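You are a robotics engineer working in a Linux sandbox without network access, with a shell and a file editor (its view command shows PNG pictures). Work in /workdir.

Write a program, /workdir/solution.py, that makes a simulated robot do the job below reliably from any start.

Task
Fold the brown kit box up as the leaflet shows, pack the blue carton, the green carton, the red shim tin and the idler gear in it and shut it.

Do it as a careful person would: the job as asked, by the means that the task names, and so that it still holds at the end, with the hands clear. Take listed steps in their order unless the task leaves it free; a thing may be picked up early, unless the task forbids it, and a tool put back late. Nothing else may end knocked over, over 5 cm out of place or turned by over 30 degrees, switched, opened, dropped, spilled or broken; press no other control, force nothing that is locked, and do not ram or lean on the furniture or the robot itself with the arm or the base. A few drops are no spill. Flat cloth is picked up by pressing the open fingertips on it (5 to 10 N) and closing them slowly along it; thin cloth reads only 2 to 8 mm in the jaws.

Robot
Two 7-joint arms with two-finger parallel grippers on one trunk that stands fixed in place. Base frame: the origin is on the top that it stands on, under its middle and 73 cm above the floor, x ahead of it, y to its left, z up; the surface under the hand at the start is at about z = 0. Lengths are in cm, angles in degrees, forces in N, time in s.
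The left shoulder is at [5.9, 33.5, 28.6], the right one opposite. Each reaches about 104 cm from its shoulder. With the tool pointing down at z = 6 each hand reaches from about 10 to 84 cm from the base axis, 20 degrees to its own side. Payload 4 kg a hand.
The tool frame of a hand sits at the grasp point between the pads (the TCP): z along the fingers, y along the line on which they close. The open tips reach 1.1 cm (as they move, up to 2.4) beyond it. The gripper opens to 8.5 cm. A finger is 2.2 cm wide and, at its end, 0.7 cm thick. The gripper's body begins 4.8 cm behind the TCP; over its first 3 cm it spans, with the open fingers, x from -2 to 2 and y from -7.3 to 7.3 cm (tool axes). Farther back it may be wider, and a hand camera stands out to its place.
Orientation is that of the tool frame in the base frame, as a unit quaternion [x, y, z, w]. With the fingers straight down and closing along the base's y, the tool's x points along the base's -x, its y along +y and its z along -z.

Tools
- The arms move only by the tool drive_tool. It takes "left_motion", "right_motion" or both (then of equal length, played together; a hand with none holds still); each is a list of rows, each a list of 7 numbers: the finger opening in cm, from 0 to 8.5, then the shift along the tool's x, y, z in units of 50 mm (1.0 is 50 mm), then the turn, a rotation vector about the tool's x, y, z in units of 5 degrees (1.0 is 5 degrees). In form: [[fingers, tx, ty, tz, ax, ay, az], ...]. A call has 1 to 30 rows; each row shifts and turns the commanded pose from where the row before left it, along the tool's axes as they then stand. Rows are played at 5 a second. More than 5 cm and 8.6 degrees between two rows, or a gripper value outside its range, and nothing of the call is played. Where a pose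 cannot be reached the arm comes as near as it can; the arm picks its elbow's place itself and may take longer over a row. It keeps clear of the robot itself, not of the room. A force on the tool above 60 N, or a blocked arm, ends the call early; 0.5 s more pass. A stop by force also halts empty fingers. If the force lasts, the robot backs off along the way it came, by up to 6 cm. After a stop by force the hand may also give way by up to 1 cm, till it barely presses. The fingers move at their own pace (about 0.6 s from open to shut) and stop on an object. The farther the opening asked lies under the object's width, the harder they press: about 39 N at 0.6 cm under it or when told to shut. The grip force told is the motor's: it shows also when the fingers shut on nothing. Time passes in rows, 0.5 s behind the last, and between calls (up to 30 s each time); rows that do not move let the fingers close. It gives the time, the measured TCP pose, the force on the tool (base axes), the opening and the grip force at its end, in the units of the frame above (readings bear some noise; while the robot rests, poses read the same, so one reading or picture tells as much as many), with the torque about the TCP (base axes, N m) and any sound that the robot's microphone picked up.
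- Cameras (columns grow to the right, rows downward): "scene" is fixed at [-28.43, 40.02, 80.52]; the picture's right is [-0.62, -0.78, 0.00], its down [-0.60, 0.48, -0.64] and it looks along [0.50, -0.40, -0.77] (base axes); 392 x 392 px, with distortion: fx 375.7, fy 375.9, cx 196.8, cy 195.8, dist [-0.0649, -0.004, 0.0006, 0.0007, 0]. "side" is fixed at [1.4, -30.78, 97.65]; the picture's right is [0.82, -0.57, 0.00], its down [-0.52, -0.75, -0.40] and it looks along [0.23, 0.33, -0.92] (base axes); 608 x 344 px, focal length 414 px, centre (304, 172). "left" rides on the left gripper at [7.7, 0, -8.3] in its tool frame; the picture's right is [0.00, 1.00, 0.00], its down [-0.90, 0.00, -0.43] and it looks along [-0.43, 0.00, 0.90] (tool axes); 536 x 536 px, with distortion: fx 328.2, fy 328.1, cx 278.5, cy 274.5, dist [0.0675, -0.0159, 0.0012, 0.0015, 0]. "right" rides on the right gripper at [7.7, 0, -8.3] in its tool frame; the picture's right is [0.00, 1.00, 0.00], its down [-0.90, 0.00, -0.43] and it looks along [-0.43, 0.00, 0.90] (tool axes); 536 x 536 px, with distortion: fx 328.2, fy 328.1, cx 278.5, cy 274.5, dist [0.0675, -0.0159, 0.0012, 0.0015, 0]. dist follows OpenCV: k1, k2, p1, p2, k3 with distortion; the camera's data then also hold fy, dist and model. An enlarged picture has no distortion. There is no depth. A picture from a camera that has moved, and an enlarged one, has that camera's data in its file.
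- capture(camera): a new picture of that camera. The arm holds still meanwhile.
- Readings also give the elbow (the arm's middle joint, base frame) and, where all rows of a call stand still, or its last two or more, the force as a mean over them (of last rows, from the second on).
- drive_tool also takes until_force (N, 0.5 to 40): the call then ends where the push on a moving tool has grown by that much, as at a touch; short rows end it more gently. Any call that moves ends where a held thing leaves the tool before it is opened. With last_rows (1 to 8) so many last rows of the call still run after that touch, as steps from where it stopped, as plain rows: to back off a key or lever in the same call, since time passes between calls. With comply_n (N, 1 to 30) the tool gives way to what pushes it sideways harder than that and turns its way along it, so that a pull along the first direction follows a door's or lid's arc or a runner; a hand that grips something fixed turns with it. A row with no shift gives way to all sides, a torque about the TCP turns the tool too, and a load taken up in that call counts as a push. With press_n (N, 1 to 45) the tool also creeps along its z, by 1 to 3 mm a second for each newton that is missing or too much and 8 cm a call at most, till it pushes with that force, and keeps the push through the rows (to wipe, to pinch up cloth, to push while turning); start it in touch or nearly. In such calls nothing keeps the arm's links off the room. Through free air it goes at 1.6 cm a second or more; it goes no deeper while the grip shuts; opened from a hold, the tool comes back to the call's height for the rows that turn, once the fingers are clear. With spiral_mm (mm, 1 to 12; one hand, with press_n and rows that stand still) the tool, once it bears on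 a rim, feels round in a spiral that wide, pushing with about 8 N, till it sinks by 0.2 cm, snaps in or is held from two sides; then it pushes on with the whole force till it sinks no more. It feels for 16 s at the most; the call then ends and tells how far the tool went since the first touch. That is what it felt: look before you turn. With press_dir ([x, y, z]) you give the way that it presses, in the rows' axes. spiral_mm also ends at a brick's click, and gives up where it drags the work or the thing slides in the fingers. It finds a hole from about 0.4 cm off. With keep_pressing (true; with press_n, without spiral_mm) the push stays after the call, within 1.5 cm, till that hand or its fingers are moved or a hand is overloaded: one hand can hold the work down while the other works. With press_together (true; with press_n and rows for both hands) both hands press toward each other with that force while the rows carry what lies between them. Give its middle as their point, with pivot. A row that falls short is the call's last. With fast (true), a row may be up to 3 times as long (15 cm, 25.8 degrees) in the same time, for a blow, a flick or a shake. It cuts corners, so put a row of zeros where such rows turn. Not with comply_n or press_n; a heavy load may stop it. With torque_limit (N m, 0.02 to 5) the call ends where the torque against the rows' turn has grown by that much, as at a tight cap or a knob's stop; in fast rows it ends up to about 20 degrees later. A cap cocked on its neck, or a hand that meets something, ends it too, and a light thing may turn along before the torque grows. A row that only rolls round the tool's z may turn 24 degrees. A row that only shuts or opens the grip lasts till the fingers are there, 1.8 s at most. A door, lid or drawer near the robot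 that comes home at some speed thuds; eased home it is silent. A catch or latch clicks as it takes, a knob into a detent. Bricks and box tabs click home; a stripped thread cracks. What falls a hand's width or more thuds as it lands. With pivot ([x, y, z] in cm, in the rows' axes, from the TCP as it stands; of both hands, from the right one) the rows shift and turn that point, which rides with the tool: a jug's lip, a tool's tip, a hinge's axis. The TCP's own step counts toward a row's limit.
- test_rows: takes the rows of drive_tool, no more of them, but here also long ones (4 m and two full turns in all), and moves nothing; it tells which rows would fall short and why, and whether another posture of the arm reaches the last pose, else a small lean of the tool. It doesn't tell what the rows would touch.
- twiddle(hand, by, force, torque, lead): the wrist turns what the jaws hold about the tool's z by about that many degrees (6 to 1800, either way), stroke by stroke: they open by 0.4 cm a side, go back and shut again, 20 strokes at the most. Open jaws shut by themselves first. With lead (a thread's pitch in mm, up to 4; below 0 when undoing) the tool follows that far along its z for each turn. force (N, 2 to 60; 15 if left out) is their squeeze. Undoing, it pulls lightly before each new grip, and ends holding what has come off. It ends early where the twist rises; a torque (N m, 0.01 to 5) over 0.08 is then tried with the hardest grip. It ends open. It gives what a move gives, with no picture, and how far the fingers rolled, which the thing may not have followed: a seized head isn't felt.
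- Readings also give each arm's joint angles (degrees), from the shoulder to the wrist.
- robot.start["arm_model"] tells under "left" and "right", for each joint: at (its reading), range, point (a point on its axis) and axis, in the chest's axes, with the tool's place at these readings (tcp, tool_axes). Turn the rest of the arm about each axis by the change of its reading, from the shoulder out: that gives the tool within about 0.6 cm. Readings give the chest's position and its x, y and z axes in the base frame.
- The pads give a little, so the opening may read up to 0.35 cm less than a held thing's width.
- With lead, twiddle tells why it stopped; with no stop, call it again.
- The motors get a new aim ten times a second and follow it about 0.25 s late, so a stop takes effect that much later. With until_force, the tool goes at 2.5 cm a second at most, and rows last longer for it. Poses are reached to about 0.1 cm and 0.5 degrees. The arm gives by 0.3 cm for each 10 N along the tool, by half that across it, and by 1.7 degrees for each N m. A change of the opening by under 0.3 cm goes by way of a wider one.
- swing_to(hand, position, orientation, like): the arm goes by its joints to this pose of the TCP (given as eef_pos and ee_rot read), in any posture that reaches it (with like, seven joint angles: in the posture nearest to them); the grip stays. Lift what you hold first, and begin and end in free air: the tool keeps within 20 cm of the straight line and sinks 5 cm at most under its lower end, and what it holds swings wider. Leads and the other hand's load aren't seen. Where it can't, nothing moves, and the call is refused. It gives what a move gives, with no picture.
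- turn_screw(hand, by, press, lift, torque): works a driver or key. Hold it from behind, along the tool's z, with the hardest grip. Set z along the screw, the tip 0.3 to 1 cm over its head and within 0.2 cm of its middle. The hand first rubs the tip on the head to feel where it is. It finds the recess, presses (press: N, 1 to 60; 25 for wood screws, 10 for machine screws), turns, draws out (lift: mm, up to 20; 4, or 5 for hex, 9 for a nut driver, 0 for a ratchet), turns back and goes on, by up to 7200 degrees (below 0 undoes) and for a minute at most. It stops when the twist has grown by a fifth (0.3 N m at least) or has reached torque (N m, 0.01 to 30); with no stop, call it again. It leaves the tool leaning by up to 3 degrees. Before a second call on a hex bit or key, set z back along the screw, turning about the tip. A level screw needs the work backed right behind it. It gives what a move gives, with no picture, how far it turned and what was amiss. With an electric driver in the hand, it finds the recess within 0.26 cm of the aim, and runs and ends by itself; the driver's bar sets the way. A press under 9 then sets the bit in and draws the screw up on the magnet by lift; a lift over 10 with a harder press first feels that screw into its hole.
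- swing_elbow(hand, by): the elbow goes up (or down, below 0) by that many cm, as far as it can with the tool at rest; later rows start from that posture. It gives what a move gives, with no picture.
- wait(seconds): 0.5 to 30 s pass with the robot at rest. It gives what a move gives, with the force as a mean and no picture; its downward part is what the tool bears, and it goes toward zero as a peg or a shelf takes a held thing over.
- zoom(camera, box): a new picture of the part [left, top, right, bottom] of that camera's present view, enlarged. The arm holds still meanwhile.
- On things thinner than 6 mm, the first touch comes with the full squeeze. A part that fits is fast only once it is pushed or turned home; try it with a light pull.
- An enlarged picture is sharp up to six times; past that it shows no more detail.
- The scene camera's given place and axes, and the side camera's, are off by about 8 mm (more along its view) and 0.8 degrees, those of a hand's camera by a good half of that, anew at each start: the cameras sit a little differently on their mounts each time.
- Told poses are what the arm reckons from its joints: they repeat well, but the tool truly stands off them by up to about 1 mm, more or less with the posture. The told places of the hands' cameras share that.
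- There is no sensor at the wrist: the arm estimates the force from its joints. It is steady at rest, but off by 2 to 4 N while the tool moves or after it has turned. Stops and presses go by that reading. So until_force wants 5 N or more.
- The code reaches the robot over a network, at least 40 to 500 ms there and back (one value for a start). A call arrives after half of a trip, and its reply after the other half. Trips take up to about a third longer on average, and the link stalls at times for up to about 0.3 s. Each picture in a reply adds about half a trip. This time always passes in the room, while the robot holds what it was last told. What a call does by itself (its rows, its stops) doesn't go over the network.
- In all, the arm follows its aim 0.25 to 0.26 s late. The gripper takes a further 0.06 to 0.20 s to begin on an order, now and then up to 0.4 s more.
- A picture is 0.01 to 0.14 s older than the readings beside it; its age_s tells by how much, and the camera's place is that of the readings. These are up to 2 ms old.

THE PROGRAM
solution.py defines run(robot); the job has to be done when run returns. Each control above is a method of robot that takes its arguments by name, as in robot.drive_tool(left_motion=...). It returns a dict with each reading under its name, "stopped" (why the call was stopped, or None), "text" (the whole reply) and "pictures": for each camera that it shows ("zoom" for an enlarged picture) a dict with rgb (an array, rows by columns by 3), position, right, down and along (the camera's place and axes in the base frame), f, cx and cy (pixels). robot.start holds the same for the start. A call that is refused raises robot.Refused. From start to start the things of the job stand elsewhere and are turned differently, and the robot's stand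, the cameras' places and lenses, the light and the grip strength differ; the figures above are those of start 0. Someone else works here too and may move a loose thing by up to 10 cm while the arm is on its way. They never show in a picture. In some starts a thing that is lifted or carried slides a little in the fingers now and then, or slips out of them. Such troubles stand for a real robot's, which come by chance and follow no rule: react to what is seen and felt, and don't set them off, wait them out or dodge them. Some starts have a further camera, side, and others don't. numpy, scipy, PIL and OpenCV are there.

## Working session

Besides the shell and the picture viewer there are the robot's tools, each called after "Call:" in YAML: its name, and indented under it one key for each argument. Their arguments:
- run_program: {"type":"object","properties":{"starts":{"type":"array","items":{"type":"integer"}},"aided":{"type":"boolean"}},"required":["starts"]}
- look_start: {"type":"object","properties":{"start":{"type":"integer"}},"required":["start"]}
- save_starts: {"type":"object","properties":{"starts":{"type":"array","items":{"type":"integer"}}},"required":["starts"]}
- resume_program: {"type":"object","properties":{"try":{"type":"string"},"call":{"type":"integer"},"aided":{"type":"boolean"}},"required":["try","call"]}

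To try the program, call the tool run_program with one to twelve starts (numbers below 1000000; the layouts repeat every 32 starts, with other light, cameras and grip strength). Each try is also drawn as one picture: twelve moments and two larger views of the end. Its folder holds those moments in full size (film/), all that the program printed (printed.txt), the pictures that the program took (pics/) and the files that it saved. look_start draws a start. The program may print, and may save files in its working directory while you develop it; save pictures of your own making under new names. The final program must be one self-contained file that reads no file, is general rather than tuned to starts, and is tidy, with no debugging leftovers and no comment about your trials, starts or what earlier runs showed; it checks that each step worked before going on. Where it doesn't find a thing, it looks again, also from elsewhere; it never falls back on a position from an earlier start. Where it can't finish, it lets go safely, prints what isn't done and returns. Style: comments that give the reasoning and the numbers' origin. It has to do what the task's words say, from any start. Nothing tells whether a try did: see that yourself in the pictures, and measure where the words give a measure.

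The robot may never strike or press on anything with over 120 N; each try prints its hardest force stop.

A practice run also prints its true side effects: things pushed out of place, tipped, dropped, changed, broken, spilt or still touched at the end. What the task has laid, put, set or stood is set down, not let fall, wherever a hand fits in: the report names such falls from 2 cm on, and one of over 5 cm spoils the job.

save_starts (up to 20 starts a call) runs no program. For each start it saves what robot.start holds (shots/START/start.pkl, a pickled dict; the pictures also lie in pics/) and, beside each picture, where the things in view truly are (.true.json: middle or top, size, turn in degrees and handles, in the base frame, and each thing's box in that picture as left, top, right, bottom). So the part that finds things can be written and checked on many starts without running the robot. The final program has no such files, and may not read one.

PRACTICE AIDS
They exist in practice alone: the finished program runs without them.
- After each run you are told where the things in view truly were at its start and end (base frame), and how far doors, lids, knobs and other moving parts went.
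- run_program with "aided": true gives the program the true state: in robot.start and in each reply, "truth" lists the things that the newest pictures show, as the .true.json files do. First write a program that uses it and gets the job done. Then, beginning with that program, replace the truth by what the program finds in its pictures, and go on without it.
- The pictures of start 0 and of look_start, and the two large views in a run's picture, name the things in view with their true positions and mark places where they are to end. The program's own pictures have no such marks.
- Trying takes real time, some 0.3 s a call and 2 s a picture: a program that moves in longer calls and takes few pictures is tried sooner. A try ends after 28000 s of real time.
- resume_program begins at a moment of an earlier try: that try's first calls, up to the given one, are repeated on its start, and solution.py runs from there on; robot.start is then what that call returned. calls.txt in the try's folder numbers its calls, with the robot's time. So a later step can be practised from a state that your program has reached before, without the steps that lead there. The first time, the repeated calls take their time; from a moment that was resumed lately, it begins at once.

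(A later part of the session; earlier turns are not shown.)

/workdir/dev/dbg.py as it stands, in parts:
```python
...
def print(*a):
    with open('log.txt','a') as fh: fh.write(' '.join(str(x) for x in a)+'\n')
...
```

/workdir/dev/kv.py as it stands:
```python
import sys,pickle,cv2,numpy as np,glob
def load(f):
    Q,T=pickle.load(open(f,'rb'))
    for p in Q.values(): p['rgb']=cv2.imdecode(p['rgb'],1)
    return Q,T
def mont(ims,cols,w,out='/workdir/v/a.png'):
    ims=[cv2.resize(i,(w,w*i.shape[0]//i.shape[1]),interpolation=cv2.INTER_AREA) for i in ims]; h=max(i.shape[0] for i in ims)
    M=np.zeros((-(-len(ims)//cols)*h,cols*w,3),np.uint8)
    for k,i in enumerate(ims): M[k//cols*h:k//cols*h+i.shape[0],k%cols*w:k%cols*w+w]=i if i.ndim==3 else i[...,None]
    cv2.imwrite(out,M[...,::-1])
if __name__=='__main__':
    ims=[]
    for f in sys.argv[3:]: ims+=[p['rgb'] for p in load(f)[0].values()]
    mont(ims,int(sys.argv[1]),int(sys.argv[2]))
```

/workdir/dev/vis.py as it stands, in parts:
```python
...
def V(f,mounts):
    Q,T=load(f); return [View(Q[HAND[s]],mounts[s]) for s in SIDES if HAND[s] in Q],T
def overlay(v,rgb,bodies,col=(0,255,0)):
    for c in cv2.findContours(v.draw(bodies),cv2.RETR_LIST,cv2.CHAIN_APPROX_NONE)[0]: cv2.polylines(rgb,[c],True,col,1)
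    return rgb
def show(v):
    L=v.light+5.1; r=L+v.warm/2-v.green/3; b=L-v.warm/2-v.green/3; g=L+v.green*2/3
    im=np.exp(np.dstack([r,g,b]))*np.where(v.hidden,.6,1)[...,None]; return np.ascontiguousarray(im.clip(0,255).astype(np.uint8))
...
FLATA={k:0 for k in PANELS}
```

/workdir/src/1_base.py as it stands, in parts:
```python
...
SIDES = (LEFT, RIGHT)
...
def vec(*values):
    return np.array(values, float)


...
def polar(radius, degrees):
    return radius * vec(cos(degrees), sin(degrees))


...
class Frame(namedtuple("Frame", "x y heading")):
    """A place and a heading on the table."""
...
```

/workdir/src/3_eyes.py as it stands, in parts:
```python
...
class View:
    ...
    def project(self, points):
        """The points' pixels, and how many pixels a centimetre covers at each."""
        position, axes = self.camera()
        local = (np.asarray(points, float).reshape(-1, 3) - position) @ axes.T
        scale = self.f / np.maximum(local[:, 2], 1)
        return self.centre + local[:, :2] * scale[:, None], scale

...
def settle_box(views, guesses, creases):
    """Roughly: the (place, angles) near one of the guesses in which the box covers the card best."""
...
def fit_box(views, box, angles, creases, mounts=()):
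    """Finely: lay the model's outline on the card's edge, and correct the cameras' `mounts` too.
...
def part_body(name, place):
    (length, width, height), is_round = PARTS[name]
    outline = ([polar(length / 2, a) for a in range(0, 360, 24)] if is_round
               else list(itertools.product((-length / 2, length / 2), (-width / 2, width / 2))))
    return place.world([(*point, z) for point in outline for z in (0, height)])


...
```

```bash
cd /workdir && cat src/4_job.py
```

```text
# ---------------------------------------------------------------- folding

def hold_down(box, x, y, R, force):
    """Waypoints that press the shut fingers on the box's bottom (the arm gives 0.03 cm per N)."""
    corner = abs(R[2, 0]) * HALF_WIDTH + abs(R[2, 1]) * PAD
    touch = CARD + corner
    return [box.way((x, y, 8), R), box.way((x, y, touch + 0.6), R),
            box.way((x, y, touch - 0.15 - 0.032 * force), R, step=0.4)]


def pushing(panel, x, z, step=0.7):
    """Upright, shut fingers whose narrow side faces the panel frame's -X, its low corner at (x, z)."""
    return panel.way((x + HALF_WIDTH, 0, z), down(), step=step)


def stand_up(arms, s, panel, width, holding):
    """Stand a flat panel upright.  Its frame lies on its crease, with X toward its cut edge.

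    Nothing fits under the card.  So the fingertip stands on the table and aims about 1 cm
    into the edge, which presses with some 10 N, and friction takes the edge up.  Let go, the
    panel keeps a slope, and the second pass gets the tip well behind it.
    """
    def path(points, step):
        return [pushing(panel, *point, step) for point in points]

    outside = width + 0.7
    arms.move({s: path([(outside, 8), (outside, 0.7)], 4.5) + path([(outside, -0.1), (width - 1.2, -0.1)], 0.5),
               -s: holding}, wait=0.2)
    first = [polar(width - 1.1, a) for a in (5, 12, 20, 30, 40, 50, 62, 75)]
    second = [((width - 0.3) * cos(a) + CARD / 2, max(width * sin(a) - 1.2, 0.1)) for a in range(10, 91, 10)]
    arms.move({s: path(first, 1) + path([polar(width + 0.4, 50), (outside, 2), (outside, 0.1)], 2) + path(second, 1)})


def drag(arms, box, goal):
    """Slide the flat blank with the fingertips of both hands.

    A pressed panel rubs on the table at its corners.  The blank turns with the fingers only
    if they are about as far apart as these, so they press on small, outlying panels.
    """
    spots = [(x, s * y) for s in SIDES for x, y in
             ((14, 0), (14, 6), (9.2, 11.3), (3, 11.6), (-3, 11.6), (-9, 11.3), (-18.7, 10.4),
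              (-25.6, 5), (-25.6, 0), (-15, 4), (4, 6), (-4, 6))]
    # The arms give and the card creeps under the pads, so the hands go a tenth farther.
    tracks = [np.array([box.toward(goal, share).world((*spot, 0)) for share in np.linspace(0, 1.1, 7)])
              for spot in spots]
    tracks = [t for t in tracks if 9.5 < t[:, 0].min() and t[:, 0].max() < 33.5]
    pairs = [{LEFT: a, RIGHT: b} for a in tracks for b in tracks if a[:, 1].min() > 2 and b[:, 1].max() < -2]
    if not pairs:
        raise Trouble("the blank cannot be reached with both hands")
    pair = max(pairs, key=lambda p: np.linalg.norm(p[LEFT][0] - p[RIGHT][0]))
    for lean in (0, 8, 16, 24, 30):
        R = down(x=lean)
        if all(arms.chain[s].span(TABLE.way(p, R)) > 26.5 for s in SIDES for p in pair[s]):
            break
    arms.move({s: hold_down(TABLE, *pair[s][0, :2], R, 8) for s in SIDES})
    # A leaning finger that is pushed tip first would dig in, so the press is regulated.
    slides = {s: [arms.aim[s]._replace(p=arms.aim[s].p + p - track[0], step=1.5) for p in track]
              for s, track in pair.items()}
    arms.move(slides, wait=0.2, press_n=12, press_dir=(-R[2]).tolist())
    arms.move({s: [arms.above(s, 6)] for s in SIDES})
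    arms.sync()


def raise_side(arms, box, s):
    """Stand up one side wall.

    It must rest above 80 degrees, or its front ear stands too high for the front wall to
    roll over.  That takes a bend of about 150, against the ears, which splay meanwhile.
    """
    x = 2   # ahead of the middle, where the wrists have room
    side = Frame(*box.world((x, s * WALL_Y, 0))[:2], box.heading + s * 90)

    def behind(angle, step=0.7):
        return pushing(side, *(polar(3.3, angle) + polar(CARD / 2, angle - 90) + (0, CARD / 2)), step)

    stand_up(arms, s, side, WALL, hold_down(box, x, -s * 4, down(-s * 60, y=-s * 15), 25))
    arms.move({s: [behind(a) for a in np.linspace(100, 168, 7)]}, wait=3)
    arms.move({s: [behind(a, 2) for a in (135, 105, 75)] + [pushing(side, 2, 8, 4.5)],
               -s: [arms.aim[-s]] * 3 + [arms.above(-s, 8)]})


def fold_ear(arms, box, s, end):
    """Fold in the ear at the front (end +1) or the back (-1) of a side.

    Ears must rest square, or they stand on the wall that is to rise: that takes 160 degrees.
    """
    def behind(angle, z=1.5):
        return box.way((end * (EAR_X + 3.8 * cos(angle) + 2 * PAD * sin(angle)),
                        s * (WALL_Y + CARD / 2 - 3.8 * sin(angle) + HALF_WIDTH * cos(angle)), z), down(s * 90))

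    arms.move({s: [behind(-65, 8), behind(-65)],
               -s: hold_down(box, 2 * end, -s * 4, down(-s * 60, y=-s * 15), 25)})
    arms.move({s: [behind(a) for a in np.linspace(-35, 157, 9)]}, wait=1.6)
    away = [behind(100), behind(70, 2.5)]
    if end > 0:
        # That has pushed the still loose side outward, so nudge it square again.
        side = Frame(*box.world((4, s * WALL_Y, 0))[:2], box.heading + s * 90)
        away += [behind(0, 3.3), behind(-40, 3.3), pushing(side, 2, 3.3, 4.5),
                 pushing(side, -0.5, 3.3), pushing(side, -0.5, 3.3), pushing(side, 1, 3.3)]
    arms.move({s: away})
    arms.move({hand: [arms.above(hand, 7)] for hand in SIDES})


def on_inner_wall(wall, hook):
    """(X, z) of a spot on the inner wall's back, for the front wall's angle and the hook's own."""
    top = (WALL_X, CARD / 2) + polar(TOP_X - WALL_X, wall)
    top += polar(INNER_X - TOP_X, wall + min(hook - 12, 90))
    return top + polar(3.2, wall + hook) + polar(CARD / 2, wall + hook - 90)


def roll_front(arms, box):
    """Raise the front wall, roll its inner wall over the ears and set the tabs in their slots."""
    def tip(point, edge, step=0.7):
        return box.way((point[0], 0, point[1]), down(), step=step, at=(edge * HALF_WIDTH, 0))

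    stand_up(arms, LEFT, Frame(*box.world((TOP_X, 0, 0))[:2], box.heading), END_X - TOP_X,
             hold_down(box, -5, 0, down(-90, x=-14, y=-14), 38))
    # The top creases give first and make a hook, which, pushed from behind, takes the
    # wall up and passes over the ears.
    arms.move({LEFT: [tip(on_inner_wall(a, 91 - a / 8), -1) for a in (10, 30, 50, 70, 85, 90)]})
    # Rolling the hook down also draws the ears and the sides square.
    arms.move({LEFT: [tip(on_inner_wall(90, a), 1) for a in (88, 104, 120, 135)]
               + [tip((3.8, 1.5), 1, 0.4), tip((3.9, 0.8), 1, 0.4)]})
    # The tabs now scrape over the bottom.  They jam unless the push is low, slow and rising;
    # it takes about 22 N, so an aim 2 cm beyond the wall.  A rub downward clicks them home.
    arms.move({LEFT: [tip(point, 1, 0.08) for point in ((4.4, 0.8), (6.8, 1.5), (8.3, 1.7), (8.5, 1.7))]
               + [tip(point, 1, 0.2) for point in ((8, 1), (7, 0.8))]})
    arms.move({LEFT: [tip((4.5, 1.1), 1), tip((4.5, 8), 1, 4.5)], RIGHT: [arms.aim[RIGHT], arms.above(RIGHT, 8)]})


def catch_front(arms, box):
    """Close a rolled front wall that has sprung open, between the fingers of one hand.

    The outer finger sets the wall upright.  The hand leans outward at first, so that the
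    inner finger passes over the inner wall's end.
    """
    y, face = 3, WALL_X + CARD / 2

    def outside(x, z, gap=8, step=1):
        return box.way((x, y, z), down(90, x=40), gap, step, at=(0, gap / 2))

    def astride(point, lean):
        gap = (face - 0.1 - point[0]) / cos(lean) + 3.5 * max(sin(-lean), 0)
        return box.way((point[0], y, point[1]), down(90, x=lean), gap, 0.5, at=(0, -gap / 2))

    arms.move({LEFT: [outside(14, 10, step=4.5), outside(13, 5, step=4.5), outside(11.3, 2, step=2)],
               RIGHT: hold_down(box, -5.2, -2, down(-90, x=-14, y=-10), 25)})
    arms.move({LEFT: [outside(9, 2.5), outside(8, 3.2)] + [outside(face - 0.2, 3.4, gap) for gap in (8, 5, 5)]})
    arms.move({LEFT: [astride(on_inner_wall(90, hook), lean) for hook, lean in ((70, 35), (90, 19), (110, 0), (135, -3))]
               + [astride(point, -6) for point in ((3.9, 1.4), (4, 0.75), (4.4, 0.7))]})
    # Both walls stick to their pads.  Rocking outward thus lifts the tabs over the bottom
    # as the hand squeezes, and rocking back pushes them down into their slots.
    for leans in ([-6], [-4, -2, 0, 2], [0, -4, -8, -8, -4, 0]):
        arms.move({LEFT: [box.way((DOUBLE_X - 0.2 + 1.7 * sin(a), y, 0.8), down(90, x=a)) for a in leans]}, wait=1.6)
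    arms.grip(LEFT, arms.gap(LEFT) + 2)
    arms.move({s: [arms.above(s, 8)] for s in SIDES})


def pinch_front(arms, box, s, y=0.0, lean=0.0, play=0.0):
    """Take the box by its three-ply front wall, which may stand up to `play` farther out."""
    def astride(z, play):
        return box.way((DOUBLE_X + play / 2, y, z), down(s * 90, y=lean), 3.4 + play)

    arms.move({s: [astride(9, play), astride(1.3, play), astride(1.3, play / 2), astride(1.3, 0)]})
    if not 2 * CARD < arms.grip(s) < 4 * CARD:
        raise Trouble("the front wall is not rolled over the ears")


def lock_front(arms, box):
    """Squeeze the front wall, which brings the tabs over their slots, and press them home."""
    def over(z, gap, step=4.5):
        return box.way((DOUBLE_X, 0, z), down(90), gap, step)

    pinch_front(arms, box, LEFT)
    arms.grip(LEFT, 3)
    # The wall's top is 4.65 high; aiming 1 cm lower presses with some 30 N.
    arms.move({LEFT: [over(6.5, 3), over(6.5, 0), over(5.3, 0), over(3.6, 0, 0.3), over(3.6, 0), over(8, 0)]})


def carry(arms, box, goal):
    pinch_front(arms, box, LEFT)
    there = goal.way((DOUBLE_X, 0, 1.3), down(90), step=2)
    arms.move({LEFT: [there]})
    arms.grip(LEFT, 3)
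    arms.move({LEFT: [arms.above(LEFT, 7)]})


def lid_points(back, lid, flap):
    """(X, z) of the flap's crease and of its cut end, for the three creases' angles."""
    crease = (-WALL_X, CARD / 2) + polar(WALL, 180 - back) + polar(LID, 180 - back - lid)
    return crease, crease + polar(FLAP, 180 - back - lid - flap)


# The upright lid stands a little behind its crease, so that the back wall stays off the ears.
LID_X = -7.3
FLAP_Z = CARD / 2 + WALL + LID


def on_lid(box, s, z, gap, step=4.5):
    """Astride the upright lid from above, leaning aside to leave room for the other hand."""
    return box.way((LID_X, s * 4, z), down(s * 90, y=s * 22), gap, step)


def pinch_lid(arms, box, s):
    arms.move({s: [on_lid(box, s, FLAP_Z - 2, 2.5, 1.5)]})
    if not CARD / 2 < arms.grip(s) < 2 * CARD:
        raise Trouble("the lid is not in the fingers")


def raise_lid(arms, box, angles):
    """Stand back wall and lid upright at LID_PLACE; the right hand ends holding the lid.

    The left hand tips the box nose down, so that the right one can fork the flap's end in
    mid air; the box is then set down again while that end goes on up.  The end sticks to
    the pad where it meets it, and the least push along the lid would buckle the crease
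    between lid and back wall.  So the finger meets it low and then draws it upward.
    """
    nose = vec(WALL_X + CARD / 2, 0, 0)
    chord = lid_points(angles["back"], angles["lid"], angles["flap"])[1] - (-WALL_X, CARD / 2)
    slope, length = wrap(180 - bearing(chord)), np.linalg.norm(chord)
    # (tilt, lift, step ahead): 3 cm ahead let the flat lid rise past the trunk; then rising
    # and drawing back keeps the leaning hand off what stands in front.
    tipping = [(0, 0, 3), (10, 1.3, 3), (20, 3.3, 2), (30, 4, 0)] if slope < 25 else [(0, 0, 0)]

    def tipped(point, tilt, lift, ahead):
        return nose + turn("y", tilt) @ (vec(*point) - nose) + (ahead, 0, lift)

    def carrier(tip):
        return LID_PLACE.way(tipped((DOUBLE_X, 0, 1.3), *tip), turn("y", tip[0]) @ down(90), step=2.5)

    def fork(tip, angle, offset, gap=8):
        x, z = (-WALL_X, CARD / 2) + polar(length, 180 - angle)
        return LID_PLACE.way(tipped((x, -4.5, z), *tip) + offset, down(-90, y=-15), gap, at=(0, gap / 2))

    pinch_front(arms, box, LEFT)
    top = vec(*tipping[-1])
    arms.move({LEFT: [carrier(tip) for tip in tipping], RIGHT: [fork(top, slope, (6, -12, 4))]})
    arms.move({RIGHT: [fork(top, slope, offset) for offset in ((-1.5, 0, 3), (-1.5, 0, -3), (-0.35, 0, -3))]})
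    shares = np.linspace(0, 1, 26)
    arms.move({LEFT: [carrier((1 - u) * top) for u in shares],
               RIGHT: [fork((1 - u) * top, slope + u * (90 - slope), (0, 0, min(3 * u - 2, -1.3))) for u in shares]
               + [fork((0, 0, 0), 90, (-0.3, 0, -1.3), 2.5)]})
    pinch_lid(arms, LID_PLACE, RIGHT)
    arms.grip(LEFT, 3)
    arms.move({LEFT: [arms.above(LEFT, 8)]})


def fold_wing(arms, box, s):
    """Fold one wing of the lid, which the other hand holds upright.

    Wings only enter the box if they rest past square, so each is creased flat on the lid.
    A pinched lid swivels easily; hence the wing is twisted and squeezed, never just pushed.
    """
    crease = vec(LID_X, s * WING_Y, 12.5)

    def pinching(angle, gap, r=2.2):
        Q = turn("z", -s * angle)
        return box.way(crease + Q @ (0, s * r, 0), Q @ down(s * 90, y=s * 14), gap)

    def astride(angle, gap, r=2.2, step=1):
        """One finger on the wing's back, the other behind the lid, the crease between them."""
        out, ahead = polar(r, angle) + polar(CARD / 2, angle - 90)
        R = turn("z", s * min(45, 90 - angle / 2)) @ down(s * 90, y=s * 6)
        return box.way(crease + (ahead, s * out, 0), R, gap, step, at=(-HALF_WIDTH, s * gap / 2))

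    def beside(ahead, out, gap):
        return box.way(crease + (ahead, s * out, 0), down(s * 90, y=s * 6), gap)

    arms.move({s: [beside(8, 7, 4), pinching(0, 4, 6.5), pinching(0, 4)]})
    if arms.grip(s) > CARD / 2:
        arms.move({s: [pinching(a, 0) for a in range(8, 113, 8)]})
        arms.move({s: [pinching(104, 1.2), pinching(80, 1.2, 2.4), pinching(56, 1.2, 2.4),
                       pinching(50, 1.2, 6.5), pinching(0, 2, 6.5)]})
    else:
        arms.move({s: [pinching(0, 2, 6.5)]})
    for _ in range(3):
        arms.move({s: [astride(25, 3.8, 5.5, 2), astride(45, 3.8, step=2), astride(70, 3.8), astride(90, 3.8),
                       astride(110, 3.1), astride(130, 2.4), astride(150, 1.6, 2.4)]})
        arms.move({s: [astride(168, 0.6, 2.6), astride(178, 0, 2.6)]}, wait=2)
        two_ply = 1.6 * CARD < arms.gap(s) < 3.4 * CARD
        arms.move({s: [beside(1.5, -0.4, 4.5), beside(1.8, 0.3, 5.5), beside(1.8, 5, 5.5)]})
        if two_ply:
            return
    raise Trouble("a wing would not fold")


def hand_over(arms, box):
    """Pass the upright lid from the right hand to the left."""
    arms.move({LEFT: [box.way((LID_X, 13, 19), down(90, y=14), 4), on_lid(box, LEFT, 19, 4, 3)]})
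    pinch_lid(arms, box, LEFT)
    arms.grip(RIGHT, 3)
    arms.move({RIGHT: [on_lid(box, RIGHT, 19, 3), box.way((LID_X, -15, 19), down(-90, y=-14), 3)]})


def fold_flap(arms, box):
    """With the lid in the left hand: take the box to SHUT_PLACE, crease the flap, lay the lid back."""
    def pinching(angle, gap=0, r=1.3, back=90):
        x, z = lid_points(back, 0, 0)[0] + ((LID_X + WALL_X) * (back == 90), 0)
        Q = turn("y", angle + back - 90)
        return SHUT_PLACE.way(vec(x, 3, z) + Q @ (0, 0, r), Q @ down(90, y=0.6 * (back - 40)), gap)

    arms.move({RIGHT: [box.way((DOUBLE_X, -11, 12), down(-90, y=-15), 5)]})
    pinch_front(arms, box, RIGHT, -4, -15, play=2.6)  # the springy back wall has pushed the box ahead
    arms.move({LEFT: [on_lid(SHUT_PLACE, LEFT, FLAP_Z - 2, 0, 1)],
               RIGHT: [SHUT_PLACE.way((DOUBLE_X, -4, 1.3), down(-90, y=-15), step=1)]})
    arms.grip(LEFT, 1.5)
    arms.move({LEFT: [pinching(0, 1.5)._replace(step=1)]})
    if arms.grip(LEFT) < CARD / 2:
        raise Trouble("the flap is not in the fingers")
    # 96 degrees leave the flap at 45, and the back wall by now rests at 40.
    arms.move({LEFT: [pinching(a) for a in range(8, 97, 8)]}, wait=2)
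    arms.move({LEFT: [pinching(70)] + [pinching(45, back=b) for b in (90, 80, 70, 60, 50, 42)]})
    arms.move({s: [arms.aim[s]._replace(gap=3)] for s in SIDES}, wait=0.2)
    arms.move({LEFT: [pinching(45, 3, 8, 42)], RIGHT: [arms.above(RIGHT, 8)]})


def shut_lid(arms, box, angles):
    """Swing the lid over, tuck its flap behind the front wall and press it down.

    The left hand's rear finger pushes the lid, 2.2 cm from the flap's crease, while its
    front finger bends the flap.  The right hand keeps the box from sliding: first in front,
    then, against the push on the flap, from behind.
    """
    rear, front = 2.2, 1.7

    def fork(point, gap=8, lean=0, step=2):
        return box.way((point[0], 0, point[1]), down(90, x=lean), gap, step, at=(0, -gap / 2))

    def on_top(slope):
        return (-WALL_X, WALL + CARD / 2) + polar(LID - rear, slope) + polar(CARD / 2, slope + 90)

    def tucking(slope, flap):
        span = (rear, -CARD / 2) + polar(front, -flap) + polar(CARD / 2, 90 - flap)
        return fork(on_top(slope), np.linalg.norm(span), -slope - bearing(span), 0.7)

    def stop(x, y, z, lean_x, lean_y, step=4.5):
        return box.way((x, y, z), down(-90, x=lean_x, y=lean_y), step=step)

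    lid = np.clip(angles["lid"], 0, 50)
    rising = [lid_points(back, lid, 0)[0] - (CARD / 2, rear)
              for back in np.linspace(angles["back"], max(90 - lid, angles["back"]), 6)]
    start = rising[0] - (2, 0)
    arms.move({LEFT: [fork((-8, 22), step=4.5), fork(start + (0, 9), step=4.5), fork(start, step=4.5)],
               RIGHT: [stop(9.5, -10, 10, 8, -30), stop(9, -4, 3, 8, -30), stop(7.9, -4, 3, 8, -30, 0.6)]})
    arms.move({LEFT: [fork(p) for p in rising + [on_top(a) for a in np.linspace(80 - 0.7 * lid, 42, 5)]]})
    arms.move({RIGHT: [stop(8.3, -10, 6, 8, -30), stop(5, -14, 5, 0, -15), stop(-12.5, -13, 3, 10, -8),
                       stop(-12.5, -2, 2.5, -2, -10), stop(-7.9, -2, 2.5, -4, -14, 0.8)]})
    arms.move({LEFT: [fork(on_top(33)), fork(on_top(27), 8, -7), fork(on_top(27), 3.8, -14)]})
    arms.move({LEFT: [tucking(*pair) for pair in ((27, 45), (26, 60), (25, 75), (24, 90), (23, 102), (22, 114),
                                                  (22, 114), (18, 114), (15, 114), (11, 114))]})
    arms.move({LEFT: [fork(on_top(11), 3.3, 20), fork(on_top(11), 5)]
               + [fork(on_top(a), 5, step=0.7) for a in (7, 3, 0, -1, -1)]})
    arms.move({s: [arms.above(s, 8)] for s in SIDES})
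```

```bash
cd /workdir && cat src/5_run.py; cat dev/vpart.py; cat dev/vis.py
```

```text
# ---------------------------------------------------------------- the job

def station(box, s):
    """Where a hand waits and looks: off a front corner, tipped so that it sees past its fingers."""
    return box.way((7, s * 13, 20), turn("z", s * 50) @ down(x=20), OPEN)


def resting(s):
    """Where a hand is out of the other one's way."""
    return TABLE.way((46, s * 42, 20), down(), OPEN)


CRUISE = 15.5   # a height for travel, above the open lid


def grasping(part, lean, height):
    """The hand round a part, with the pads' lowest corner this high once they have closed on it."""
    return part.way((0, 0, height + 0.25 + HALF_WIDTH * abs(sin(lean))), down(x=lean), 5)


def midway(part):
    """A place on the way to a part that keeps the hand well ahead of the trunk and the shoulders."""
    return Frame(32, np.clip(part.y, -18, 18), part.heading)


def strokes(box):
    """The places through which the flat blank is slid to FLAT_PLACE.

    A blank that lies the wrong way round is turned about the middle of its length, midway
    between the trunk and the leaflet, by as much per stroke as the hands can follow.
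    """
    swivel = wrap(FLAT_PLACE.heading - box.heading)
    if abs(swivel) <= 45:
        return [FLAT_PLACE]
    pivot, middle = vec(18, 0), -5.5
    headings = np.linspace(box.heading, box.heading + swivel, int(abs(swivel) // 38) + 2)
    if np.linalg.norm(box.world((middle, 0, 0))[:2] - pivot) < 2:
        headings = headings[1:]
    return [Frame(*(pivot - polar(middle, h)), h) for h in headings] + [FLAT_PLACE]


def work_area(box, flat):
    """(frame, X from, X to, half width) rectangles that the box and the fingers will sweep."""
    area = [(FLAT_PLACE, -28, 21, 13.5), (FLAT_PLACE, 0.5, 3.5, 17.2)]
    if flat:
        places = [box] + strokes(box)
        for a, b in zip(places, places[1:]):
            for share in np.linspace(0, 1, 7)[1:]:
                between = a.toward(b, share)
                area += [(between, -22.5, 12.2, 13), (between, -27.4, END_X, WALL_Y)]
    return area


def clearance(area, place):
    gaps = []
    for frame, rear, front, half in area:
        x, y, _ = frame.local((place.x, place.y, 0))
        gaps.append(np.hypot(max(rear - x, x - front, 0), max(abs(y) - half, 0)))
    return min(gaps)


class Job:
    # Two rows of two, with room for the fingers between the parts and beside the walls.
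    SPOTS = [(x, y) for x in (-3.1, 2.5) for y in (-3.7, 3.7)]

    def __init__(self, robot):
        self.arms = Arms(robot)
        self.eyes = Eyes(self.arms)
        self.wings_done = set()

    @property
    def box(self):
        return self.eyes.box

    @property
    def angles(self):
        return self.eyes.angles

    def look(self, *creases, near=None):
        """Withdraw both hands and measure the box; `creases` are those that may have moved."""
        near = near or self.box
        stand = Frame(np.clip(near.x, 21, 35), np.clip(near.y, -5, 5), 0)
        self.arms.park({s: [station(stand, s)] for s in SIDES})
        self.eyes.measure(near, creases)

    def let_go(self):
        """Open what holds anything and lift both hands clear of the box."""
        arms = self.arms
        for s in SIDES:
            try:
                if arms.gap(s) > CARD / 2:
                    arms.grip(s, min(arms.gap(s) + 2, OPEN))
                arms.move({s: [arms.above(s, np.clip(25 - arms.aim[s].p[2], 0, 12))]})
            except Trouble as trouble:
                print(f"The {HAND[s]} hand could not rise: {trouble}")

    def achieve(self, what, act, done, creases=(), tries=4):
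        """Do a step and look, until it is seen to be done."""
        for _ in range(tries):
            if done():
                return
            near = None
            try:
                near = act()
            except Trouble as trouble:
                print(f"Trouble while trying to {what}: {trouble}")
                self.let_go()
            self.look(*creases, near=near)
        if not done():
            raise GiveUp(f"could not {what}")

    def is_at(self, place, distance=0.8, angle=3):
        return (np.hypot(self.box.x - place.x, self.box.y - place.y) < distance
                and abs(wrap(self.box.heading - place.heading)) < angle)

    # ---- parts

    def others(self, name):
        return [part for other, part in self.eyes.parts.items() if other != name]

    def obstacles(self, name):
        """Points along the raised panels' edges and round the other parts."""
        points = [np.linspace(face, np.roll(face, 1, 0), 8).reshape(-1, 3)
                  for _, face in slabs(self.box, self.angles).values()]
        points += [part.world([(*polar(2.6, a), 1.8) for a in range(0, 360, 30)]) for part in self.others(name)]
        points = np.concatenate(points)
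        return points[points[:, 2] > 1]

    def grasps(self, name, part, targets, square):
        """Ways to take a part to one of `targets` without brushing anything, the most upright first.

        Near an arm's base only a leaning hand, or the other arm, can reach.  The hand leans
        about its closing line only, so that both pads stay level on the low part.  Unless it
        must be taken `square`, a carton may at need be taken by its corners.
        """
        obstacles, is_round = self.obstacles(name), PARTS[name][1]
        yaws = [] if is_round else [(wrap(part.heading + a), 0) for a in range(0, 360, 90)]
        if is_round or not square:
            yaws += [(yaw, 0 if is_round else 100) for yaw in range(-150, 151, 10)]
        options = []
        for s, (yaw, cost), lean in itertools.product(SIDES, yaws, (0, -12, 12, -24, 24, 32)):
            chain, other = self.arms.chain[s], self.arms.chain[-s]
            source = part._replace(heading=yaw)

            def has_room(frame):
                wrist = chain.wrist(grasping(frame, lean, 0))
                return (25.5 < np.linalg.norm(wrist - chain.shoulder) < 69 and wrist[0] > -12
                        and np.linalg.norm((wrist - other.shoulder)[:2]) > 17 and np.linalg.norm(wrist[:2]) > 11)

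            suited = (frame for frame, (least, most) in targets if least <= lean <= most and has_room(frame))
            target = has_room(source) and next(suited, None)
            if target and min(hand_room(grasping(source, lean, z), obstacles) for z in (0, 4, 8, 12)) > 0.3:
                wrist = chain.wrist(grasping(source, lean, 0))
                cost += abs(lean) + 0.1 * abs(yaw - bearing(wrist - chain.shoulder) / 2)
                if s * part.y < 0:
                    cost += 20 + 2 * max(0, 14 - wrist[0])
                options.append((cost, s, source, lean, target))
        return [option[1:] for option in sorted(options)]

    def plan_transfer(self, name, targets, square):
        for s, source, lean, target in self.grasps(name, self.eyes.parts[name], targets, square)[:30]:
            there = [grasping(midway(source), lean, CRUISE), grasping(source, lean, CRUISE), grasping(source, lean, 0)]
            on = [grasping(target, lean, height) for height in (CRUISE, 0, CRUISE)]
            if self.arms.can_reach(s, there + there[-2::-1] + on):
                return s, source, lean, target
        raise OutOfReach(f"the {name} is out of reach")

    def transfer(self, name, targets, into_box):
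        """Pick a part up and set it down at the first that suits of (frame, range of leans)."""
        arms, floor = self.arms, CARD * into_box
        self.eyes.find_part(name)
        arms.park({s: [resting(s)] for s in SIDES})
        s, source, lean, target = self.plan_transfer(name, targets, square=into_box)

        def at(frame, height, gap, step=4.5):
            return grasping(frame, lean, height)._replace(gap=gap, step=step)

        arms.move({s: [at(midway(source), CRUISE, OPEN), at(source, CRUISE, OPEN), at(source, 5, OPEN)]}, wait=0.2)
        back = [at(source, 5, 0, 2.5), at(source, CRUISE, 0), at(midway(source), CRUISE, 0)]
        try:
            # A last look from right above: the part may have been moved meanwhile.
            source = self.eyes.pinpoint(name, s, source)
            arms.move({s: [at(source, 3, OPEN), at(source, 1.8, OPEN)]})
            arms.move({s: [at(source, 0, OPEN, 0.5)]}, until_force=12)
            length, breadth, _ = PARTS[name][0]
            width = arms.grip(s)
            if not breadth - 0.6 < width < (length if into_box else np.hypot(length, breadth)) + 0.5:
                raise Trouble(f"the {name} is not squarely in the fingers")
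        except Trouble:
            arms.grip(s, OPEN)
            arms.move({s: [way._replace(gap=OPEN) for way in back]})
            raise
        arms.move({s: back + [at(target, CRUISE, 0), at(target, floor + 1.8, 0, 3)]})
        if arms.gap(s) < 1.5:
            raise Trouble(f"the {name} slipped out")
        # The part may have slid down in the fingers, so feel for the ground.
        arms.move({s: [at(target, floor, 0, 0.4)]}, until_force=8)
        arms.grip(s, min(arms.gap(s) + 1.1, OPEN))
        arms.move({s: [arms.above(s, CRUISE)]})
        self.eyes.parts[name] = target

    def set_aside(self, name, area):
        part = self.eyes.parts[name]
        free = [Frame(x, s * y, 0) for x in (22, 26, 30) for y in range(22, 40, 3) for s in SIDES]
        free = [f for f in free if clearance(area, f) > 4.5
                and all(np.hypot(f.x - p.x, f.y - p.y) > 9.5 for p in self.others(name))]
        free.sort(key=lambda f: np.hypot(f.x - 30, f.y - part.y))
        self.transfer(name, [(f, (-24, 32)) for f in free], into_box=False)

    def clear_table(self, flat=False):
        """Set aside the parts that lie where the blank or the folding fingers will pass."""
        area = work_area(self.box, flat)
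        for name, (size, is_round) in PARTS.items():
            radius = size[0] / 2 if is_round else np.hypot(*size[:2]) / 2
            self.achieve(f"set the {name} aside", lambda: self.set_aside(name, area),
                         lambda: clearance(area, self.eyes.parts[name]) > radius)

    def is_packed(self, name):
        part = self.eyes.parts[name]
        x, y, _ = self.box.local((part.x, part.y, 0))
        return -4.7 < x < 3.6 and abs(y) < 5.6

    def pack(self):
        def put_in(name):
            targets = []
            for x, y in self.SPOTS:
                spot = Frame(*self.box.world((x, y, 0))[:2], self.box.heading)
                if all(np.hypot(spot.x - p.x, spot.y - p.y) > 4.6 for p in self.others(name)):
                    # The hand may lean far only away from the nearer wall.
                    targets.append((spot, (-12, 24) if x < 0 else (-24, 12)))
            try:
                self.transfer(name, targets, into_box=True)
            except OutOfReach:
                self.set_aside(name, work_area(self.box, flat=False))

        def room(name):
            part = self.eyes.parts[name]
            return min(np.hypot(*(self.arms.chain[s].shoulder[:2] - part[:2])) for s in SIDES)

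        self.move_box(PACK_PLACE)
        # Parts close to an arm's base allow the fewest grasps, so they choose their spots first.
        for name in sorted(PARTS, key=room):
            self.achieve(f"pack the {name}", lambda: put_in(name), lambda: self.is_packed(name), tries=6)

    # ---- box

    def place_blank(self):
        def stroke():
            goal = strokes(self.box)[0]
            drag(self.arms, self.box, goal)
            return goal

        self.clear_table(flat=True)
        self.achieve("slide the blank into place", stroke, lambda: self.is_at(FLAT_PLACE), tries=16)

    def fold_front(self):
        def act():
            wall = self.angles["front"]
            step = roll_front if wall < 25 else catch_front if wall < 75 else lock_front
            step(self.arms, self.box)

        self.arms.clicks = 0
        self.achieve("fold and lock the front wall", act,
                     lambda: self.arms.clicks >= 2 and self.angles["front"] > 75, FRONT, tries=5)

    def move_box(self, goal):
        def act():
            carry(self.arms, self.box, goal)
            return goal

        self.achieve("move the box", act, lambda: self.is_at(goal, 1.2, 5))

    def fold_lid(self):
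        arms = self.arms

        def act():
            raise_lid(arms, self.box, self.angles)
            box = self.eyes.box = LID_PLACE
            for s in SIDES:
                if s not in self.wings_done:
                    fold_wing(arms, box, s)
                    self.wings_done.add(s)
                if s == LEFT:
                    hand_over(arms, box)
            fold_flap(arms, box)
            return SHUT_PLACE

        self.achieve("fold the lid's wings and flap", act,
                     lambda: len(self.wings_done) == 2 and self.angles["flap"] > 25, LID_PARTS)

    def fold(self):
        arms = self.arms
        self.eyes.survey()
        self.place_blank()
        for s in SIDES:
            self.clear_table()
            self.achieve("raise a side", lambda: raise_side(arms, self.box, s),
                         lambda: self.angles["side", s] > 65, [("side", s)])
        for s in SIDES:
            self.achieve("fold a front ear", lambda: fold_ear(arms, self.box, s, 1),
                         lambda: self.angles["front ear", s] > 60, [("front ear", s), ("side", s)])
        self.fold_front()
        self.move_box(LID_PLACE)
        for s in SIDES:
            self.achieve("fold a back ear", lambda: fold_ear(arms, self.box, s, -1),
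                         lambda: self.angles["back ear", s] > 70, [("back ear", s)])
        self.fold_lid()

    def shut(self):
        def act():
            self.move_box(SHUT_PLACE)
            shut_lid(self.arms, self.box, self.angles)

        self.achieve("shut the lid", act, lambda: self.angles["back"] + self.angles["lid"] > 174, LID_PARTS)


def run(robot):
    job = Job(robot)
    to_do = [("folding the box", job.fold), ("packing the parts", job.pack), ("shutting the lid", job.shut)]
    try:
        while to_do:
            to_do[0][1]()
            to_do.pop(0)
        print("The box is folded, packed and shut.")
    except (GiveUp, Trouble) as reason:
        job.let_go()
        print(f"Stopped: {reason}. Not done: {', '.join(what for what, _ in to_do)}.")
exec(open('/workdir/dev/vis.py').read())
from collections import defaultdict
R=defaultdict(list); ims=[]; miss=defaultdict(int); tt=[]
def crop(v,p,bodies,txt):
    im=overlay(v,show(v),bodies); u=v.project(p)[0][0]; im=cv2.getRectSubPix(im,(150,150),tuple(map(float,u.clip(0,535)))); cv2.putText(im,txt,(2,12),0,.4,(255,255,0)); ims.append(im)
for d in sorted(glob.glob(sys.argv[1])):
    m={s:np.zeros(6) for s in SIDES}; fs=sorted(glob.glob(d+'/k*.pkl'))
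    vs=V(fs[0],m)[0]+V(fs[1],m)[0]
    b,a=settle_box(vs,[(Frame(*(vec(18,0)+polar(5.5,h)),h),FLATA) for h in range(0,360,45)],[]); fit_box(vs,b,a,[],list(m.values()))
    for i,f in enumerate(fs[:-1]):
        kind=f.split('_')[2].split('.')[0]
        if kind=='look' and i%3: continue
        vs,T=V(f,m)
        for v in vs:
            t=time.time(); F=spot_parts(v); tt.append(time.time()-t)
            for n,p in T[2].items():
                p=Frame(*p); inbox=np.hypot(p.x-T[0][0],p.y-T[0][1])<8; tag=f'{d[-2:]} k{i+1} {n[0]}'
                if n in F:
                    q,g=F[n]; e=np.hypot(g.x-p.x,g.y-p.y); h=0 if PARTS[n][1] else abs((g.heading-p.heading+45)%90-45)
                    if e>1.2 or h>12: crop(v,(g.x,g.y,1),[part_body(n,g)],tag+f' e{e:.1f} q{q:.2f}')
                    else: R[n,'inbox' if inbox else kind].append((e,h,q))
                else:
                    u=v.project(part_body(n,p))[0]
                    if (sample(np.float32(v.hidden),u)>0).mean()<.05 and v.project((p.x,p.y,1))[1][0]>6.5:
                        miss[n,'inbox' if inbox else kind]+=1
                        if not inbox: crop(v,(p.x,p.y,1),[],tag+' miss')
for k in sorted({*R,*miss}):
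    r=R[k] or [(0,0,0)]; print(k,len(R[k]),'miss',miss[k],'mean',np.mean(r,0),'max',np.max(r,0)[:2],'minq',round(np.min(r,0)[2],2))
print(np.mean(tt),max(tt),len(ims))
if ims: mont(ims[:50],10,150)
import sys,glob,time,os; sys.path.insert(0,'/workdir/dev')
from kv import *
exec(''.join(open('/workdir/src/'+p).read() for p in('1_base.py','2_model.py','3_eyes.py')))
np.set_printoptions(precision=2,suppress=True,linewidth=170)
def V(f,mounts):
    Q,T=load(f); return [View(Q[HAND[s]],mounts[s]) for s in SIDES if HAND[s] in Q],T
def overlay(v,rgb,bodies,col=(0,255,0)):
    for c in cv2.findContours(v.draw(bodies),cv2.RETR_LIST,cv2.CHAIN_APPROX_NONE)[0]: cv2.polylines(rgb,[c],True,col,1)
    return rgb
def show(v):
    L=v.light+5.1; r=L+v.warm/2-v.green/3; b=L-v.warm/2-v.green/3; g=L+v.green*2/3
    im=np.exp(np.dstack([r,g,b]))*np.where(v.hidden,.6,1)[...,None]; return np.ascontiguousarray(im.clip(0,255).astype(np.uint8))
def err(b,T): return np.array([b.x-T[0][0],b.y-T[0][1],wrap(b.heading-T[0][2])])
FLATA={k:0 for k in PANELS}
```

```bash
cd /workdir && time python3 dev/vpart.py 'runs/05[37]_*'; nproc; ls runs/057_64 | head -80
```

```text
('blue carton', 'first') 10 miss 0 mean [0.34 2.5  0.78] max [1.07 7.  ] minq 0.7
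('blue carton', 'inbox') 8 miss 21 mean [0.63 2.12 0.73] max [0.92 4.  ] minq 0.65
('blue carton', 'look') 27 miss 0 mean [0.41 2.59 0.79] max [1.02 7.  ] minq 0.69
('blue carton', 'pin') 16 miss 0 mean [0.15 0.38 0.88] max [0.31 2.  ] minq 0.75
('blue carton', 'survey') 9 miss 3 mean [0.19 0.44 0.75] max [0.52 1.  ] minq 0.7
('green carton', 'first') 11 miss 0 mean [0.49 2.45 0.85] max [0.91 9.  ] minq 0.75
('green carton', 'inbox') 18 miss 14 mean [0.56 2.   0.74] max [0.91 7.  ] minq 0.66
('green carton', 'look') 30 miss 0 mean [0.58 2.5  0.85] max [1.03 9.  ] minq 0.68
('green carton', 'pin') 18 miss 0 mean [0.22 0.5  0.88] max [0.46 1.  ] minq 0.69
('green carton', 'survey') 10 miss 1 mean [0.23 1.   0.87] max [0.45 2.  ] minq 0.66
('idler gear', 'first') 8 miss 0 mean [0.55 0.   0.75] max [1.07 0.  ] minq 0.71
('idler gear', 'inbox') 7 miss 12 mean [0.9  0.   0.69] max [1.06 0.  ] minq 0.66
('idler gear', 'look') 27 miss 0 mean [0.51 0.   0.77] max [0.98 0.  ] minq 0.69
('idler gear', 'pin') 15 miss 0 mean [0.51 0.   0.8 ] max [0.87 0.  ] minq 0.73
('idler gear', 'survey') 9 miss 1 mean [0.54 0.   0.71] max [0.89 0.  ] minq 0.68
('red shim tin', 'first') 7 miss 0 mean [0.16 0.   0.92] max [0.27 0.  ] minq 0.89
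('red shim tin', 'inbox') 28 miss 0 mean [0.55 0.   0.91] max [0.92 0.  ] minq 0.74
('red shim tin', 'look') 37 miss 0 mean [0.26 0.   0.9 ] max [0.83 0.  ] minq 0.67
('red shim tin', 'pin') 14 miss 0 mean [0.18 0.   0.93] max [0.36 0.  ] minq 0.87
('red shim tin', 'survey') 13 miss 0 mean [0.25 0.   0.92] max [0.45 0.  ] minq 0.89
0.07837875475648974 0.3225677013397217 29
2
real	0m52.880s
user	1m1.298s
sys	0m1.212s
ls: cannot access 'runs/057_64': No such file or directory
```

View /workdir/v/a.png

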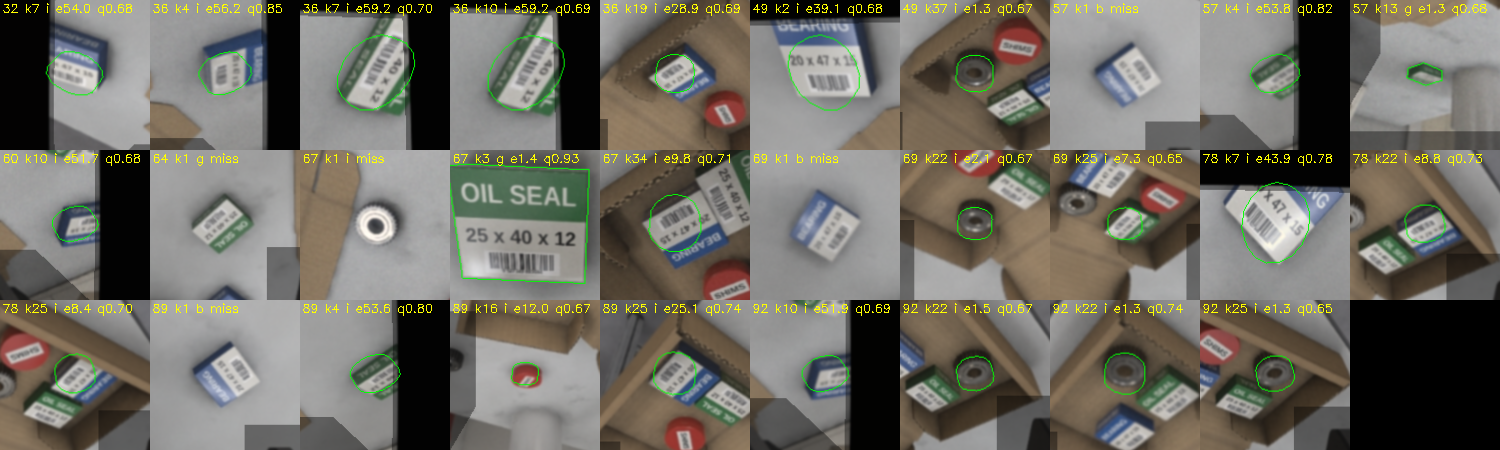

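```bash
cd /workdir && ls -d runs/057* runs/053* && cat > dev/vg.py <<'E'
exec(open('/workdir/dev/vis.py').read())
ims=[]
for d in sorted(glob.glob('runs/05[37]_*')):
    m={s:np.zeros(6) for s in SIDES}; fs=sorted(glob.glob(d+'/k*.pkl'))
    vs=V(fs[0],m)[0]+V(fs[1],m)[0]
    b,a=settle_box(vs,[(Frame(*(vec(18,0)+polar(5.5,h)),h),FLATA) for h in range(0,360,45)],[]); fit_box(vs,b,a,[],list(m.values()))
    pickle.dump(m,open(d+'/mount.p','wb'))
    for f in [f for f in fs if 'pin_idler' in f][:1]:
        (v,),T=V(f,m); p=Frame(*T[2]['idler gear'])
        im=overlay(v,show(v),[part_body('idler gear',p)]); u=v.project((p.x,p.y,1))[0][0]
        ims.append(cv2.getRectSubPix(im,(170,170),tuple(map(float,u))))
print(T[3]['idler gear'])
mont(ims,7,210)
E
python3 dev/vg.py
```

```text
runs/053_start32
runs/053_start36
runs/053_start43
runs/053_start49
runs/053_start57
runs/053_start60
runs/057_start64
runs/057_start67
runs/057_start69
runs/057_start73
runs/057_start75
runs/057_start78
runs/057_start89
runs/057_start92
{'name': 'idler gear', 'centre': [24.0, 30.1, 0.9], 'size': [4.1, 4.1, 1.7], 'yaw': 26.0, 'tilt': 0, 'foot_top_z': [0.0, 1.7]}
```

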